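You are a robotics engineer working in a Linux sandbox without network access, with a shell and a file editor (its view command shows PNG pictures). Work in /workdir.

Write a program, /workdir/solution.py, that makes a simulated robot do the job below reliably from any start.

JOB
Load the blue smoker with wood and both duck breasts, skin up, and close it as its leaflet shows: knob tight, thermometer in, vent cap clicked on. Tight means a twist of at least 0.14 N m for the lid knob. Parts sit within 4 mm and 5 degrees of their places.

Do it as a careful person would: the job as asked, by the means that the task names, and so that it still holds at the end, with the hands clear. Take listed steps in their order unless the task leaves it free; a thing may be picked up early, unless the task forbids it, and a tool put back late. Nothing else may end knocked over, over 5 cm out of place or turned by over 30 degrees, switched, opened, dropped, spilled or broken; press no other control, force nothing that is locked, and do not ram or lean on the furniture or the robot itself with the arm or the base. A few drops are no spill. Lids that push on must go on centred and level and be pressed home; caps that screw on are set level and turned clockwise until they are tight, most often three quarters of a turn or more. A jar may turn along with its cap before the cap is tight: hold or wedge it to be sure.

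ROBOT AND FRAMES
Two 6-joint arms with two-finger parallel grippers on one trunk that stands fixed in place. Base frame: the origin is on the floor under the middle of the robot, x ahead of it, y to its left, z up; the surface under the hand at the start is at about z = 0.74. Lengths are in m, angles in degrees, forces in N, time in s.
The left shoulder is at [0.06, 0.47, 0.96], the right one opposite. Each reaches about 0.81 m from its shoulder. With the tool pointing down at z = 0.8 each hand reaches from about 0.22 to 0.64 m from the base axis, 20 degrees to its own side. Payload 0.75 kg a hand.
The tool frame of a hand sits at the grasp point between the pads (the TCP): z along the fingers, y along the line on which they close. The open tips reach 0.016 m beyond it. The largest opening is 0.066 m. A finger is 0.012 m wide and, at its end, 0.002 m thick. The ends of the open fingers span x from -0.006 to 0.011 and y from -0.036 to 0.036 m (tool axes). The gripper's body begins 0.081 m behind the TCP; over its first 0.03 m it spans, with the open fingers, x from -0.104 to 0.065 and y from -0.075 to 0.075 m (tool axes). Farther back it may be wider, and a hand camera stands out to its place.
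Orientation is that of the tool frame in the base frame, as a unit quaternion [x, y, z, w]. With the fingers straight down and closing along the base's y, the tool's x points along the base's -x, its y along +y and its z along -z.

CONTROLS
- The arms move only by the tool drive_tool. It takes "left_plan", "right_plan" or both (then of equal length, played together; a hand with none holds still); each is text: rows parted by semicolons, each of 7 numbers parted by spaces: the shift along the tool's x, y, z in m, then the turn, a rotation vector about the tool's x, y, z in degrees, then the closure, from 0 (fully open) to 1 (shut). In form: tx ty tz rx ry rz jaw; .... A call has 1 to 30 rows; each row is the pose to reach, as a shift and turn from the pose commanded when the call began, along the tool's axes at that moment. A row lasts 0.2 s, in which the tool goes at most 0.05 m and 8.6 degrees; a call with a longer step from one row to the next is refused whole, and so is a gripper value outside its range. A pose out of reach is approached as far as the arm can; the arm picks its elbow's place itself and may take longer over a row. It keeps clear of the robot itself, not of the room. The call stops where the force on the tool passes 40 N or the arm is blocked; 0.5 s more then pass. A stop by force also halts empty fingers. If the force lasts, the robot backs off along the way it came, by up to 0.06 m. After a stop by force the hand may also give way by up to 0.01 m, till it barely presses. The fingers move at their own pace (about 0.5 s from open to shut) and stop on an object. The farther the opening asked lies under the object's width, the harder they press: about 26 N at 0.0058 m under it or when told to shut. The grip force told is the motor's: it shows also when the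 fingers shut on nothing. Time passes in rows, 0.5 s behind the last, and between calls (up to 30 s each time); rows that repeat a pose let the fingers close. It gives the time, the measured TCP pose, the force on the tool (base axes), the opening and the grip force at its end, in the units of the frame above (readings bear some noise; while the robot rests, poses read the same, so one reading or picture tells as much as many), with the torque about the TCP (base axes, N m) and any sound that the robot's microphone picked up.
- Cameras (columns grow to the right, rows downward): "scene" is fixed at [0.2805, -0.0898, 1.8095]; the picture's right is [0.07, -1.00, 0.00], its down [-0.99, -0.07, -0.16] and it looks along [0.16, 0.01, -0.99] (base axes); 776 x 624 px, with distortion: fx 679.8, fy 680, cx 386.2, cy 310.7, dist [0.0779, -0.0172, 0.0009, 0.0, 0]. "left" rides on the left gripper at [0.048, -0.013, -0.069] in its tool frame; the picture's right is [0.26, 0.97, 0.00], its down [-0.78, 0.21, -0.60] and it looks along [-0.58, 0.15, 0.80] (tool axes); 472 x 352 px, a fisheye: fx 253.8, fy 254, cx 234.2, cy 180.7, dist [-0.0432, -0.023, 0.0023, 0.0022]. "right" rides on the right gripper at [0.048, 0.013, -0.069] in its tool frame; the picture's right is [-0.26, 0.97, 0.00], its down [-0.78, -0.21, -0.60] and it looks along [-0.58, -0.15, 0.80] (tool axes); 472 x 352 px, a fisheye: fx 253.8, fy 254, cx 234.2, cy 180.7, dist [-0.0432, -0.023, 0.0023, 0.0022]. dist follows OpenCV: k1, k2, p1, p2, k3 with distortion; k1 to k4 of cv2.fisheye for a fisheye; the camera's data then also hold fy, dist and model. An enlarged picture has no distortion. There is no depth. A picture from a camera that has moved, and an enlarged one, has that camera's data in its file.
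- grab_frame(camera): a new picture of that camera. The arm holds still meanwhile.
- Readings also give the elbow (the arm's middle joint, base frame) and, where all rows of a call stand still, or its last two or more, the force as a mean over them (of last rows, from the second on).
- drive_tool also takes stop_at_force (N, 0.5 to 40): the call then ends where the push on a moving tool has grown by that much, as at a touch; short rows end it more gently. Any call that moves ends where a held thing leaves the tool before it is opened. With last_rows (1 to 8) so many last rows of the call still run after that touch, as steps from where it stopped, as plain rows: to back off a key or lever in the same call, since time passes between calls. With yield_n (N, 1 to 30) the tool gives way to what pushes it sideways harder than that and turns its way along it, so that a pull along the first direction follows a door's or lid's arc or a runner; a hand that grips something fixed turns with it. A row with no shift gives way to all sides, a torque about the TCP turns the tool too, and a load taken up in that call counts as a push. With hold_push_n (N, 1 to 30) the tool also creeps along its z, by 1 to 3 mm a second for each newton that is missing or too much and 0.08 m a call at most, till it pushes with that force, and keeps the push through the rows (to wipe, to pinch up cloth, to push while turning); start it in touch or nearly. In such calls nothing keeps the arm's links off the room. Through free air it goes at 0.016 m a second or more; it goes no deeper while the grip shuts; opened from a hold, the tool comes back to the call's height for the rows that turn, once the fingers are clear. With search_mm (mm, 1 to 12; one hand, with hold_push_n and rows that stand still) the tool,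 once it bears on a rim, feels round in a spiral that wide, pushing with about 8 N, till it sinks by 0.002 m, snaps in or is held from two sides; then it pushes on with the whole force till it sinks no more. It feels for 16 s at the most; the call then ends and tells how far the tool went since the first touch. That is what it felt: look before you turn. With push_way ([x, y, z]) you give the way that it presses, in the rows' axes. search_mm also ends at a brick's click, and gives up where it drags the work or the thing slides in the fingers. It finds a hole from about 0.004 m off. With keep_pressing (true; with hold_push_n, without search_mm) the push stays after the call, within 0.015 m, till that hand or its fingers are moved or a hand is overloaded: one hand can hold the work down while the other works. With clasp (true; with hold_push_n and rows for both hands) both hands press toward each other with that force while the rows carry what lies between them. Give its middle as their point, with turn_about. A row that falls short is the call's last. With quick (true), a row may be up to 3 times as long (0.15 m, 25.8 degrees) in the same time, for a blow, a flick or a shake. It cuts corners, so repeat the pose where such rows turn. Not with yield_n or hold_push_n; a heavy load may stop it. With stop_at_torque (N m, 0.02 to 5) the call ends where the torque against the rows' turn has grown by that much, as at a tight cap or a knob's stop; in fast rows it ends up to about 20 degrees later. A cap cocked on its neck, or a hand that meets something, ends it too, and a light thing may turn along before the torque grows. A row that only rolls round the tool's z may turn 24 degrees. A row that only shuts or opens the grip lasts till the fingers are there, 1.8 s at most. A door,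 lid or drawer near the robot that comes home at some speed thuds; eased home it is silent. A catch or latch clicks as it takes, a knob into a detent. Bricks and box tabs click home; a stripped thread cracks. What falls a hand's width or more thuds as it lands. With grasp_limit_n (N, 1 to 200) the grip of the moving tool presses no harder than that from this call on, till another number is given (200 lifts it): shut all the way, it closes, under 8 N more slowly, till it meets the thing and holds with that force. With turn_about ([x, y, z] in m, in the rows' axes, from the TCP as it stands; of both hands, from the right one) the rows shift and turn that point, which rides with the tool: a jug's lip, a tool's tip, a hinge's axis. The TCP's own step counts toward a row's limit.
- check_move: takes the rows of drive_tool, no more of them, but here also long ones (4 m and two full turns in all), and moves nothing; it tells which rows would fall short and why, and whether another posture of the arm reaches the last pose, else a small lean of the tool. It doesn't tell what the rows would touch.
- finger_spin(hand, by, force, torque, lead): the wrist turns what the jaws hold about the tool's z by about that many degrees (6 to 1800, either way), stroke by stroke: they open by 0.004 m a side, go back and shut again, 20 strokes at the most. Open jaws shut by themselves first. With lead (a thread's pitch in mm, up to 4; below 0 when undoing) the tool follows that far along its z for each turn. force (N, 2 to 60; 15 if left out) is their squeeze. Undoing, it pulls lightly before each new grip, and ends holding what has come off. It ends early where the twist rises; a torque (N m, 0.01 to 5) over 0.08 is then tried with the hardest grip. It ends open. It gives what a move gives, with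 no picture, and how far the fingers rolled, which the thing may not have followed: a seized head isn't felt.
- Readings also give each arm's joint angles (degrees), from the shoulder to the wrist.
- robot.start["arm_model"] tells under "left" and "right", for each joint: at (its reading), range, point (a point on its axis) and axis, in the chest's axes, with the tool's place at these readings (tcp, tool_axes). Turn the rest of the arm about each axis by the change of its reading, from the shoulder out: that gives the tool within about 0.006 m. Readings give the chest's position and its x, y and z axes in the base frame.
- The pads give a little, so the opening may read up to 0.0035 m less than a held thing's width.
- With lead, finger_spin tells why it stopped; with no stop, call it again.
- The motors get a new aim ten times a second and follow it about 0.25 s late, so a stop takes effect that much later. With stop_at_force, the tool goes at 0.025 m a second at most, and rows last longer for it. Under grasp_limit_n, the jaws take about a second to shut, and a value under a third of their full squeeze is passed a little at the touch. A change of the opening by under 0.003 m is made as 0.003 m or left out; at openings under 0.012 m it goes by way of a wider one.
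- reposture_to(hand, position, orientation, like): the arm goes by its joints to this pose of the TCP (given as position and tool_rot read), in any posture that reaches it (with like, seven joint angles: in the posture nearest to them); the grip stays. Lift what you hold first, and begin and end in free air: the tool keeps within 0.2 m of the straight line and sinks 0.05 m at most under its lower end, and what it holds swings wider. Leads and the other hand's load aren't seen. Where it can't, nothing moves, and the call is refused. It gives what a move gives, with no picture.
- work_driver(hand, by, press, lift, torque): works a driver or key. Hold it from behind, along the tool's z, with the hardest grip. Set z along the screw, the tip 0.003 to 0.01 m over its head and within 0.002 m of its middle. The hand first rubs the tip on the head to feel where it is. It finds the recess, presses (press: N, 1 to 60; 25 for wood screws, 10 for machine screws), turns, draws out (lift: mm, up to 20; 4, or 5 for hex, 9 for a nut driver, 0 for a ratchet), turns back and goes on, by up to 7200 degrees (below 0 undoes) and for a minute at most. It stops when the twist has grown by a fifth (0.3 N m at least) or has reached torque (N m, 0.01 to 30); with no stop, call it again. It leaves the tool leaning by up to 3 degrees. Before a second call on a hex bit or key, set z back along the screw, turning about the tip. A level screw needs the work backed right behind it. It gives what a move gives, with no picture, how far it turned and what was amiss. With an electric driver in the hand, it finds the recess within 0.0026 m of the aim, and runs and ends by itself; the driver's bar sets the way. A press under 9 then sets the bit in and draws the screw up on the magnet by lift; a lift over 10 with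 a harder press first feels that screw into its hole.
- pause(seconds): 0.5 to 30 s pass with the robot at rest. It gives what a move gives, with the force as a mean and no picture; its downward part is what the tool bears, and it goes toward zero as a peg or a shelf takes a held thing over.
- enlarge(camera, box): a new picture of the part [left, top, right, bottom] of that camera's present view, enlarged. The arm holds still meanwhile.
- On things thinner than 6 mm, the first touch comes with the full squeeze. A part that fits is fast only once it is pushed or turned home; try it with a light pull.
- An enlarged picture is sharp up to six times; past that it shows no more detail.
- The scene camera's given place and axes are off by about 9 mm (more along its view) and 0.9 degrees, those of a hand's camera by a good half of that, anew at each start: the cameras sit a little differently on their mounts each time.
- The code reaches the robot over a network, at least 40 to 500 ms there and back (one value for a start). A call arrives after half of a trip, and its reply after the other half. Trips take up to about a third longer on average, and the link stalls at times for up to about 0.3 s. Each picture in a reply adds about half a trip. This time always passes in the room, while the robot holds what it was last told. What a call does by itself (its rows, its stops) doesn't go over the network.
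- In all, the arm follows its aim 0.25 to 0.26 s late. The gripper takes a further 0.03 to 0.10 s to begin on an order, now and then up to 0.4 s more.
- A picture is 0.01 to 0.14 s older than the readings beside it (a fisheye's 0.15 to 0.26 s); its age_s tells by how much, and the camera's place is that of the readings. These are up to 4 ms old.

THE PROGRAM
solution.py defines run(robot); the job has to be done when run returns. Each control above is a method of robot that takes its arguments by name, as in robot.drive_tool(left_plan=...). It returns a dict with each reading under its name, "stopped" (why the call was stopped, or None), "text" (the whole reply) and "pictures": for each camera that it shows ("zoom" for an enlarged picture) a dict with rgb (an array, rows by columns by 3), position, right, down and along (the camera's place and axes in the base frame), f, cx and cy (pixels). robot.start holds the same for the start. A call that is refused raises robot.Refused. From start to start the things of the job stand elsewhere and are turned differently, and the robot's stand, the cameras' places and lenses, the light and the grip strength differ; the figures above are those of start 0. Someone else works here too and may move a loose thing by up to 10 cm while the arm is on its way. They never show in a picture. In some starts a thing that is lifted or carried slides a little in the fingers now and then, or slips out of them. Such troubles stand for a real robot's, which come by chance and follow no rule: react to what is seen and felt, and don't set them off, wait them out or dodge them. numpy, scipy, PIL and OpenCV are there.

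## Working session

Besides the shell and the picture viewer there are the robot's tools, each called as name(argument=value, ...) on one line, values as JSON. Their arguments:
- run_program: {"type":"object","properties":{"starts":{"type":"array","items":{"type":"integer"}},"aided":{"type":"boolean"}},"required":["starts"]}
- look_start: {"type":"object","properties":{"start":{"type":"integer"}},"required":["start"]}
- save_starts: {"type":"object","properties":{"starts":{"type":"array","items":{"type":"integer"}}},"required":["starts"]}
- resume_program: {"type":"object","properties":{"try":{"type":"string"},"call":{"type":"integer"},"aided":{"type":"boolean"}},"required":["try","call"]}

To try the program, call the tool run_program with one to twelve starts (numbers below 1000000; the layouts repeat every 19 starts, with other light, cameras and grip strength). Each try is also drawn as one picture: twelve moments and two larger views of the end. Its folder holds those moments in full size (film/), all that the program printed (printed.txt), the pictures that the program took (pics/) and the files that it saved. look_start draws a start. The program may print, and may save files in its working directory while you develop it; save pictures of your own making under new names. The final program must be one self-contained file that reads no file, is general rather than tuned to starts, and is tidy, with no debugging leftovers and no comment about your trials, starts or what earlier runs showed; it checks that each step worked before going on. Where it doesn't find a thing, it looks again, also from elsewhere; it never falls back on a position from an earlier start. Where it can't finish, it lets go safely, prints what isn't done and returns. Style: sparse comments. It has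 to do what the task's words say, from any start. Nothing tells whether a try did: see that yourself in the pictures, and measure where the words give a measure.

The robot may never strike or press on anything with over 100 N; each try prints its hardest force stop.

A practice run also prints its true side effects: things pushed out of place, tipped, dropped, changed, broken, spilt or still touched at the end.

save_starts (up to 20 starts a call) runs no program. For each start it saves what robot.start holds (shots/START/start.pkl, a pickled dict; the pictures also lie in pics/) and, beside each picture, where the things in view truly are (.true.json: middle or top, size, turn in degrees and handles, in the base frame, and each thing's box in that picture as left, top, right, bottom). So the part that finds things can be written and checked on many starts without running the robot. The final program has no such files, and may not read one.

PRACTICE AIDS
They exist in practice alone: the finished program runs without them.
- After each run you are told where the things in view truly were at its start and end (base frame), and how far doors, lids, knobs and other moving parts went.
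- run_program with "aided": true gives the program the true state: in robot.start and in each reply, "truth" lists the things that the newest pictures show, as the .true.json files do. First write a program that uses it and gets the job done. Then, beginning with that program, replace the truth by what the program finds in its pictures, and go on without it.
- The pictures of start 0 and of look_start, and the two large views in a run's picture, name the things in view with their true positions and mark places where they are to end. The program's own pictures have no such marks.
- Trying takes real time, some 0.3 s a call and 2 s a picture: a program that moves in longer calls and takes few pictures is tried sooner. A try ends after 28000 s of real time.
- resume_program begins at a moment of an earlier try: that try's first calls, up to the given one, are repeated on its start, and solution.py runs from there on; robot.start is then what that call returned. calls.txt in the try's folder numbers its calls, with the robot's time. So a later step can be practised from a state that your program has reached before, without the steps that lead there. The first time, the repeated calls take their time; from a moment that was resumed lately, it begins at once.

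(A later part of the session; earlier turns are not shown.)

```bash
cd /workdir; wc -l src/*.py; ls runs | tail -30; df -h /workdir | tail -1
```

```text
   174 src/a_geometry.py
   123 src/b_camera.py
   206 src/c_models.py
   116 src/d_belief.py
   237 src/e_arm.py
   259 src/f_world.py
   443 src/g_survey.py
   160 src/h_plan.py
   267 src/i_hands.py
   507 src/k_job.py
     4 src/z_run.py
  2496 total
066_start253
066_start254
066_start255
066_start256
066_start257
066_start258
067_start258
067_start259
067_start260
067_start261
067_start262
067_start263
067_start264
067_start265
067_start266
067_start267
067_start268
067_start276
068_start269
068_start270
068_start271
068_start272
068_start273
068_start274
068_start275
068_start277
068_start278
068_start279
068_start280
068_start281
/dev/vda        252G   65G   18G  79% /
```

```bash
cd /workdir; cat src/k_job.py
```

```text
# ---------------------------------------------------------------- making room

TURNS = {"block": (0, 180), "guard": (0, 180), "grid": (0, 180), "knob": range(0, 360, 45), "cap": range(0, 360, 45)}
RIGHTING, FLIPPING = 74, 115  # as far as a hand can tip over next to the table, or with a breast on end


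def seats(slot, base, near=None):
    """The poses that fill a slot of a bearer at base, or only the one nearest to a pose."""
    sort, _, y, z = slot
    poses = [base @ flat(0, y, yaw, z) for yaw in TURNS.get(sort, (0,))]
    return poses if near is None else [min(poses, key=lambda T: norm(between(near, T)))]


def all_ways(kind, R, spot):
    return [kind.lying(rz(yaw) @ R, *spot[:3, 3]) for yaw in range(0, 360, 30)]


def righted(thing, T, spot):
    """The poses on a spot in which a thing tipped as at T is turned as far toward upright as a hand can."""
    if thing.sort == "duck":
        turns = [angle * T[:3, 1] for angle in (-FLIPPING, FLIPPING)]
    elif tilt_of(T) > 150:
        turns = [RIGHTING * T[:3, :3] @ rz(a)[:, 0] for a in range(0, 360, 45)]
    else:
        turns = [min(RIGHTING, tilt_of(T)) * unit(np.cross(T[:3, 2], EZ))]
    return [U for vector in turns for U in all_ways(thing.kind, turn(vector) @ T[:3, :3], spot)]


class Bench(Hands):
    """The pan is too heavy to lift and too far off to load, so it is slid nearer through a cleared lane."""

    bench, home, cornered = None, None, False

    def choose_bench(self):
        pan = self.things["pan"].place()
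        board, grid = (apply(thing.place(), thing.kind.wire)[:, 1] for thing in map(self.things.get, ("board", "grid")))
        start = pan[1, 3]
        y = min(np.clip(grid.max() + 86, 0, 25), board.min() - 84)
        if y - 45 < start < y + 7 and start > -130:
            y = start
        x = (self.things["stand"].place() if self.home is None else self.home)[0, 3] - 86  # leaves room for the stand
        self.bench = flat(x if 286 < x < 298 else 298, y, -90)

    def lane(self):
        (x, start), y = self.things["pan"].place()[:2, 3], self.bench[1, 3]
        return Body([box((x - 112, x + 112), (min(y - 80, start), max(y + 76, start + 1)), (TABLE, TABLE + 62)),
                     box((182, max(x, 415)), (y - 80, y + 76), (TABLE, TABLE + 62))]), np.eye(4)

    def delivery(self, thing, spot, layout):
        """What it will cost to bring a thing, or what it bears, from a spot into the smoker, or else to lift it."""
        plans, smoker = [], [(PLATFORM, np.eye(4)), (KINDS["pan"], self.bench)]
        for part in self.things.values():
            slots = [slot for slot in SLOTS if slot[0] == part.sort]
            if slots and part.rides(thing):
                base = raised(self.bench, 55 * (slots[0][1] == "lid"))
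                plans.append(plan_move(self.arms, part.sort, spot @ inv(thing.place()) @ part.place(),
                                       seats(slots[0], base)[:3], layout + smoker, smoker))
        plans = plans or [plan_move(self.arms, thing.sort, spot, [spot], layout, layout)]
        return sum(plan[0] if plan else np.inf for plan in plans)

    def spots(self, thing, layout, rather_not=()):
        """Free spots on the table near the robot with what they cost, the best first."""
        here, found = thing.place(), []
        yaws = {"guard": (0, -90, 90, 180), "stand": (-90,), "grid": (-90, 90)}.get(thing.sort, (yaw_of(here),))
        far, step, shape = 440, 15, thing.kind.wire
        if is_tipped(here):  # it may be laid down in any direction
            far, step, shape = 500, 30, lathe([(thing.kind.size[1] / 2, 1)])
        for x, y, yaw in itertools.product(range(215, far, step), range(-500, 460, step), yaws):
            spot = flat(x, y, yaw)
            outline = apply(spot, shape)
            cost = norm((spot - here)[:2, 3]) / 100 + abs(wrap(yaw - yaw_of(here))) / 90
            if outline[:, 0].min() > 200 and self.is_bare(outline):
                gap = min(body.gap_to(apply(inv(T), outline), 40) for body, T in layout)
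                if gap > (8 if thing.sort == "guard" else 13):
                    cost += sum(3 * (body.gap_to(apply(inv(T), outline), 40) < 22) for body, T in rather_not)
                    found.append((cost + ((40 - gap) / 14) ** 2, spot))
        return sorted(found, key=lambda item: item[0])

    def hurdle(self, thing, spot, layout):
        """How high a thing has to be lifted on the straight way to a spot."""
        here = thing.place()
        foot = thing.kind.middle + patch(0, 0, 0, *thing.kind.size[:2] / 2 + 8)
        ends = [apply(T, foot) for T in (here, spot)]
        way = np.linspace(*ends, int(norm(spot[:2, 3] - here[:2, 3]) / 12) + 2)[1:].reshape(-1, 3)
        return max(0, heights(way[way[:, 0] > 185], layout).max() - thing.kind.lowest(here))

    def plan_aside(self, thing, keep_free, movable=(), reserve=False):
        """The best plan to set a thing aside so that it can be fetched later, or None."""
        layout, best, limit = self.layout(thing, *movable), None, 40
        here = thing.place()
        if not (reserve or is_tipped(here) or plan_move(self.arms, thing.sort, here, [here], layout, layout, 80)):
            return None
        loose = [(other.kind, other.place()) for other in movable
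                 if clearance(other.kind, other.place(), keep_free) > 12]
        spots = self.spots(thing, layout + keep_free, loose)
        if is_tipped(here):
            return self.plan_righting(thing, [spot for _, spot in spots], layout)
        for cost, spot in spots:
            if cost < limit:
                cost += self.hurdle(thing, spot, layout) / 4
            if cost < limit and clearance(thing.kind, spot, layout + keep_free) > 8:
                plan = plan_move(self.arms, thing.sort, None if reserve else here, [spot], layout, layout, limit - cost)
                total = cost + plan[0] + self.delivery(thing, spot, layout) if plan else np.inf
                if total < limit:
                    best, limit = plan, total - 1.5
        return best

    def plan_righting(self, thing, spots, layout):
        """A plan that turns a tipped thing toward upright, or else lays it so that this can be done next."""
        def plan(start, goals):
            return plan_move(self.arms, thing.sort, start, goals, layout, layout, 25 if start is T else 20)

        def free(poses):
            return [U for U in poses
                    if clearance(thing.kind, U, layout[1:]) > 8 and self.room_at(apply(U, thing.kind.wire)) > 25]

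        T = thing.place()
        direct = thing.sort == "thermometer" and tilt_of(T) < 150  # it can only stand in the lid
        grommet = all_ways(thing.kind, np.eye(3), self.bench @ flat(0, GROMMET, 0, 69))
        plans = (plan(T, free(righted(thing, T, spot))) for spot in spots if not direct)
        plans = list(itertools.islice(filter(None, plans), 12))
        if plans:
            return min(plans, key=lambda option: option[0])
        for spot in spots:
            poses = free(all_ways(thing.kind, T[:3, :3], spot))
            if plan(T, poses):
                best = plan(T, [U for U in poses if plan(U, grommet if direct else free(righted(thing, U, spot)))])
                if best:
                    return best
        return None

    def clear_lane(self):
        """Takes the next thing out of the pan's way; tells whether there was one."""
        pan, guard, grid = (self.things[name] for name in ("pan", "guard", "grid"))
        small = [thing for thing in self.known() if not thing.parent and not thing.slot
                 and thing.kind.size.max() < (120 if thing.place()[2, 3] < TABLE + 4 else 100)]
        keep_free = [self.lane()]
        in_lane = [thing for thing in small + [grid, guard] if not thing.parent
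                   and clearance(thing.kind, thing.place(), keep_free) < (-3 if thing is grid else 10)]
        if guard in in_lane:
            plan = self.plan_aside(guard, keep_free, small, True)
            if plan:
                keep_free.append((guard.kind, plan[3]))
        for thing in small + in_lane:
            if thing in in_lane or clearance(thing.kind, thing.place(), keep_free) < 10:
                plan = self.plan_aside(thing, keep_free[:1] if thing is guard else keep_free)
                if thing is guard and thing.place()[0, 3] > 500 and (not plan or plan[0] > 9):
                    self.drag(thing, BAR_ENDS, nudge(thing.place(), np.r_[-130, np.zeros(5)]))
                elif plan:
                    self.set_aside(thing, plan)
                elif not self.explored:
                    self.explore()
                else:
                    self.loosen([thing])
                return True
        for thing in small:
            if not is_tipped(thing.place()) and self.delivery(thing, thing.place(), self.layout(thing, pan)) == np.inf:
                plan = self.plan_aside(thing, keep_free)
                if plan:
                    self.set_aside(thing, plan)
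                    return True
        return False

    def fetch_pan(self):
        """Does the next step of bringing the pan to where the hands can load it; tells whether there was one."""
        pan = self.things["pan"]
        (x, y), far = pan.place()[:2, 3], pan.place()[0, 3] > 450
        if far or self.bench is None:
            self.choose_bench()
        goal = self.bench
        if x < goal[0, 3] + 20 and abs(y - goal[1, 3]) < 25 and abs(wrap(yaw_of(pan.place()) + 90)) < 15:
            return False
        if not self.clear_lane():
            if abs(y - goal[1, 3]) > (7 if far else 20):
                board, slant = self.things["board"], 0.15 * abs(y - goal[1, 3])
                nearest = min(x, apply(board.place(), board.kind.wire)[:, 0].max() + 118) if far else goal[0, 3]
                self.drag(pan, LONG_WALLS, flat(np.clip(nearest, x - slant, x + slant), goal[1, 3], -90))
            else:
                self.drag(pan, SHORT_WALLS[52 if self.things["grid"].slot else 42], goal)
        return True

    def stand_is_home(self, shift, spin):
        if self.home is None:
            return True
        miss = between(self.things["stand"].place(), self.home)
        return norm(miss[:2]) < shift and abs(miss[5]) < spin

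    def return_stand(self):
        """Carries the stand round the smoker toward where it stood, or shoves it the last bit that no grip allows.

        Tells whether it could be brought any nearer.
        """
        stand, pan = self.things["stand"], self.things["pan"]
        here, layout, home = stand.place(), self.layout(stand), self.home
        yaw = yaw_of(home) + np.clip(wrap(yaw_of(pan.place()) - yaw_of(home), 180), -16, 16)
        shifts = itertools.product(range(-60, 120, 4), range(-160, 161, 20))
        for shift in sorted(shifts, key=lambda shift: np.hypot(shift[0], 3 * shift[1])):
            spot = flat(*home[:2, 3] + shift, yaw)
            way = between(here, spot)
            if clearance(stand.kind, spot, layout) < 1 or norm(way) < 8:
                continue
            if -80 < way[0] < -6 and abs(way[1]) < 11 and abs(way[5]) < 12:
                plan = plan_drag(self.arms, stand, behind("stand", 90 if here[0, 1] < 0 else 270), spot, layout)
                if plan:
                    self.shove(stand, *plan, beyond=15)
                    return True
            if stand.kind.gap(spot, pan.kind, pan.place(), 50) > 47:
                plan = plan_move(self.arms, "stand", here, [spot], layout, layout, 8)
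                if plan:
                    side = pan.place()[1, 3] + np.clip(here[1, 3] - pan.place()[1, 3], -140, 140)
                    self.set_aside(stand, plan, [(T[0, 3], side) for T in (here, spot)])
                    return True
        stuck = norm((home - here)[:2, 3]) > 100 and self.delivery(stand, here, layout) == np.inf
        if stuck:
            self.loosen([stand])
        return stuck

    def loosen(self, things):
        """Pushes one of some things straight along the table to where a hand can fetch it."""
        options = []
        for thing in things:
            here, layout = thing.place(), self.layout(thing)
            tilt, z = (22, 10) if thing.sort == "duck" else (5, 2)  # a breast may lie on its board
            if thing.sort not in PUSHES or tilt_of(here) > tilt or here[2, 3] > TABLE + z:
                continue
            least = min(3, clearance(thing.kind, here, layout) - 1)
            for distance, heading in itertools.product((25, 50, 80), PUSHES[thing.sort][2]):
                track = [pose(s * rz(yaw_of(here) + heading)[:, 0]) @ here for s in np.linspace(8, distance, 8)]
                if (all(clearance(thing.kind, T, layout) > least for T in track)
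                        and self.room_at(apply(track[-1], thing.kind.wire)) > 5):
                    options.append((self.delivery(thing, track[-1], layout) + distance / 10, thing, heading, track[-1]))
        for cost, thing, heading, goal in sorted(options, key=lambda option: option[0]):
            plan = cost < np.inf and plan_drag(self.arms, thing, behind(thing.sort, heading), goal, self.layout(thing))
            if plan:
                self.shove(thing, *plan)
                if thing.sort == "duck":  # it may have slid off the board
                    self.mislay(thing)
                return
        self.cornered = True
        raise Trouble(f"no hand can move the {things[0].sort}")

    def move_aside(self, things):
        """Brings one of some things to where a hand can fetch it, or else takes away what stands against them."""
        against = [(thing.kind, thing.place()) for thing in things]
        things = things + [other for other in self.known() if other.sort in ("stand", "knob", "block")
                           and not other.parent and other not in things
                           and clearance(other.kind, other.place(), against) < 12]
        for thing in things:
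            plan = self.plan_aside(thing, [])
            if plan:
                return self.set_aside(thing, plan)
        return self.loosen(things)

    def lay_flat(self):
        """Takes a wide part off what it has fallen on; tells whether there was one that a hand could move."""
        for thing in filter(Thing.is_propped, self.known()):
            layout = self.layout(thing)
            spots = [T for parent, T in filter(None, [thing.origin])
                     if not parent and T[2, 3] < TABLE + 4 and clearance(thing.kind, T, layout) > 3]
            plan = plan_move(self.arms, thing.sort, thing.place(), spots, layout, layout) or self.plan_aside(thing, [])
            if plan:
                self.set_aside(thing, plan)
                return True
        return False

    def free_hand(self, arm):
        """Puts down what a hand still holds: where it was, on a free spot or else right below."""
        thing = arm.held
        if thing:
            with suppress(Trouble):
                self.grip(arm, thing)
                self.put(arm, *thing.origin)
        if arm.held:
            with suppress(Trouble):
                self.grip(arm, thing)
                layout = self.layout(thing)
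                for _, spot in self.spots(thing, layout):
                    T = spot @ arm.hold.T
                    if strain(arm, T) + crowding(T, arm.hold.release, thing.kind, spot, layout) < 6:
                        self.put(arm, None, spot)
                        break
        if arm.held:
            with suppress(Trouble):
                while arm.width > arm.hold.least and arm.creep(raised(arm.place(), -8), learn=False)[2] > -5:
                    pass
            self.mislay(thing)
            arm.held = None
        if arm.jaw == 1:
            arm.open(max(arm.width + 7, arm.hold.release))


# ---------------------------------------------------------------- the job

class Job(Bench):
    latest, tight, presses, twists, returns = None, False, 0, 0, 0

    def open_slots(self):
        return [slot for slot in SLOTS if all(thing.slot != slot for thing in self.things.values())]

    def strays(self):
        """The things that lie in or on the smoker but not in their places."""
        pan = self.things["pan"]
        return [thing for thing in self.known() if not thing.slot and thing is not pan
                and (abs(apply(inv(pan.place()) @ thing.place(), thing.kind.middle)) < pan.kind.high + 200 * EZ).all()]

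    def load(self, slot):
        """Brings the part that is easiest to fetch into a slot, or first to where a hand can fetch it."""
        bearer = self.things[slot[1]]
        strays, plans = self.strays(), []
        parts = [thing for thing in strays or self.known() if thing.sort == slot[0] and not thing.slot]
        if strays:
            parts = sorted(parts, key=lambda thing: norm((thing.place() - seats(slot, bearer.place())[0])[:2, 3]))[:1]
        for thing in parts:
            if thing.sort == "cap" and thing.parent is bearer:  # it sits cocked, and only the table levels it again
                self.presses = 0
                continue
            goals = seats(slot, bearer.place(), thing.place() if thing.parent is bearer else None)
            if is_tipped(thing.place()):
                goals = [goals[0] @ pose(R=rz(a)) for a in range(0, 360, 30) if thing.sort == "thermometer"]
            layout, ribs = self.layout(thing), (RIBS, self.things["pan"].place())
            plan = plan_move(self.arms, thing.sort, thing.place(), goals, layout + [ribs], layout,
                             least=-0.5 if self.cornered else 2)
            if plan:
                plans.append((plan, thing))
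        if not parts and not strays:
            for thing in self.things.values():
                if thing.sought:
                    thing.sought, thing.sighting = False, (np.nan, thing.last)
            raise Trouble(f"the {slot[0]} is nowhere to be seen")
        if not plans:
            stand = self.things["stand"]
            return self.move_aside([stand if thing.rides(stand) else thing for thing in parts + strays])
        (_, arm, hold, goal), thing = min(plans, key=lambda item: item[0][0])
        goal, sighting = inv(bearer.place()) @ goal, inv(self.scene_camera()) @ bearer.place()
        self.grasp(arm, thing, hold)
        self.put(arm, bearer, goal)
        thing.tries, self.latest, self.cornered = thing.tries + 1, thing.sort, False
        if thing.sort == "lid":
            self.close(thing, bearer, slot[3], sighting)
        thing.slot = slot

    def close(self, lid, pan, z, sighting):
        """Checks the lid against where the pan was seen before; it then stands for the whole smoker."""
        self.park_arms()
        lid.rest(None, TABLE + z, 3, 1.5)
        shot = self.zoom(apply(lid.place(), lid.kind.wire), 25)
        self.locate(shot, self.scene_camera, ["scene"], lid)
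        T = self.scene_camera() @ sighting
        trace("CLOSE", (lid.place() - T)[:3, 3]); keep(shot); audit(self, lid, pan)  # DEV
        if 3.5 < norm((lid.place() - T)[:2, 3]) < 12 and lid.tries < 4:  # further off, the whole smoker was moved
            pan.attach(None, flat(*T[:2, 3], yaw_of(T)), [0.3, 0.3, 0.3, 0.1, 0.1, 0.2])
            lid.rest(pan, z, 0.5, 0.3)
            raise Trouble("the lid sits askew")
        lid.kind = CLOSED
        pan.attach(lid, flat(0, 0, 0, -z), [0.7, 0.7, 0.2, 0.1, 0.1, 0.4])

    def inspect(self):
        """Measures the parts last put in; one that is off its place has to be put in again."""
        root = self.things[self.things["pan"].blocks[-1]]
        parts = [thing for thing in self.known() if thing.sort == self.latest and thing.slot and thing is not root]
        shot = self.zoom(apply(root.place(), root.kind.wire), 25)
        self.belief.blur(root.name, [1.5, 1.5, 0, 0, 0, 0.7])
        self.locate(shot, self.scene_camera, ["scene"], root, 0.3)
        for thing in [thing for thing in parts if self.in_view(shot, thing) > 0.3]:
            self.belief.blur(thing.name, [2, 2, 0, 0, 0, 1.5])
            seen = self.locate(shot, self.scene_camera, ["scene"], thing, min(0.4, thing.wanted()))
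            T = self.belief[thing.name]
            shift = np.hypot(T[0, 3], T[1, 3] - thing.slot[2])
            spin = abs(wrap(yaw_of(T), 180)) * (thing.sort not in ROUND)
            trace("INSPECT", thing.name, round(seen, 2), T[:3, 3], round(shift, 1), round(spin, 1)); audit(self, thing, thing.parent)  # DEV
            tries = 5 if thing.sort == "cap" and not self.presses else thing.tries  # the press rights a slight cock
            if not seen or shift > min(3.6, 2.3 + 0.3 * tries) or spin > min(4.5, 2.9 + 0.4 * tries):
                print(f"The {thing.sort} is {shift:.1f} mm and {spin:.1f} degrees off its place.")
                thing.slot = None
                if not seen:
                    thing.lose()
        keep(shot)  # DEV

    def tighten(self):
        """Runs the knob down in long strokes, then turns it on in small steps until the twist is enough."""
        knob = self.things["knob"]
        knob.attach(knob.parent, flat(0, 0, 0, 42), [0.3, 0.3, 1.5, 0.2, 0.2, 1])
        arm, hold = plan_touch(self.arms, knob, KNOB_RIM, self.layout(knob))
        self.enclose(arm, knob, hold)
        arm.relax()
        for _ in range(9):
            arm.roll(-150 - arm.q[5], 20)
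            self.grip(arm, knob)
            if not arm.roll(280, 10, stop_at_torque=0.1):
                trace("STROKE stop", arm.q[5], arm.twist())  # DEV
                self.grip(arm, knob)
                for _ in range(15):
                    arm.roll(1.5, 2)
                    trace("  twist", round(arm.q[5], 1), round(arm.twist(), 2))  # DEV
                    if arm.twist() > 0.3:
                        self.tight = True
                        break
            arm.open(hold.opening)
            if self.tight:
                knob.rest(knob.parent, 40, 0.3, 1)
                self.arms[0].clicked = self.arms[1].clicked = False  # the next click will be the cap's
                return self.rise(arm, 930)
        raise Trouble("the knob does not get tight")

    def snapped(self):
        return any(arm.clicked for arm in self.arms)

    def snap(self):
        """Presses the cap home with the shut fingers."""
        cap = self.things["cap"]
        arm, hold = plan_touch(self.arms, cap, CAP_TOP, self.layout(cap))
        aim = self.approach(arm, cap, hold)
        arm.shut(200)
        arm.go(aim(5), 8)
        arm.settle(aim(5))
        arm.creep(aim(), learn=False)
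        for force, deeper in ((10, 0), (16, 0), (23, 0), (30, 0), (30, 5), (30, 12)):
            arm.press(force)
            if deeper and not self.snapped():
                with suppress(Stopped):
                    arm.open(7)
                    arm.creep(raised(arm.place(), -deeper), learn=False)
            if self.snapped():
                cap.rest(cap.parent, 40, 0.3, 1)
                break
        self.rise(arm, 930)

    def square_dial(self):
        """Turns the thermometer in its grommet until its dial reads the right way round."""
        dial = self.things["thermometer"]
        arm, hold = plan_touch(self.arms, dial, DIAL_RIM, self.layout(dial))
        self.enclose(arm, dial, hold)
        angle = yaw_of(self.belief[dial.name])
        arm.roll(np.clip(arm.q[5], -150 - min(angle, 0), 150 - max(angle, 0)) - arm.q[5], 20)
        self.grip(arm, dial)
        arm.roll(angle, 5, stop_at_torque=0.2)
        arm.open(hold.opening)
        self.belief.value[dial.name] = self.belief[dial.name] @ pose(R=rz(-angle))
        self.rise(arm, 930)

    def step(self):
        """Looks at the table and does what is next; tells whether there was anything to do."""
        for arm in self.arms:
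            if not arm.calibrated:
                self.calibrate(arm)
        self.survey()
        if self.home is None and self.things["stand"].origin:
            self.home = self.things["stand"].origin[1]
        if self.lay_flat():
            return True
        if self.latest and not any(map(Thing.is_propped, self.strays())):
            self.inspect()
        slots = self.open_slots()
        save_state(self, slots[:1])  # DEV
        if not self.things["lid"].slot and self.fetch_pan():
            return True
        if self.things["knob"].slot and not self.tight:
            self.tighten()
        elif self.things["cap"].slot and self.presses < (1 if self.snapped() else 4):
            self.snap()
            self.presses += 1
        elif slots:
            self.load(slots[0])
        elif self.twists < 3 and abs(yaw_of(self.belief["thermometer"])) > 3.3:
            self.twists += 1
            self.square_dial()
        elif self.returns < 7 and not self.stand_is_home(46, 28):
            self.returns += 1
            return self.return_stand()
        else:
            return False
        return True

    def left_to_do(self):
        return ([f"put in the {slot[0]}" for slot in self.open_slots()]
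                + ["tighten the knob"] * (not self.tight) + ["click the cap on"] * (not self.snapped())
                + ["put the stand back"] * (not self.stand_is_home(50, 30)))


def do_job(job):
    failures = 0
    for _ in range(80):
        try:
            if not job.step():
                break
            failures = job.arms[0].blame = job.arms[1].blame = 0
        except Exception as trouble:
            print(f"Setback: {trouble}.")
            trace("!!!", trouble, "" if isinstance(trouble, Trouble) else "BUG " + __import__("traceback").format_exc())  # DEV
            failures += 1
            busy = [arm for arm in job.arms if arm.hold and not arm.parked]
            for arm in job.arms:
                with suppress(Exception):
                    job.free_hand(arm)
            for arm in busy:
                arm.hold.cost, arm.blame = arm.hold.cost + 1.5, failures - 1
                if failures == 3:  # the fault may lie in what was learnt about this arm
                    with suppress(Exception):
                        job.park_arms()
                        arm.forget()
            if failures > 6:
                break
    with suppress(Exception):
        job.park_arms()
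    print("Not done: " + ", ".join(job.left_to_do()) + "." if job.left_to_do() else "The smoker is loaded and closed.")
```

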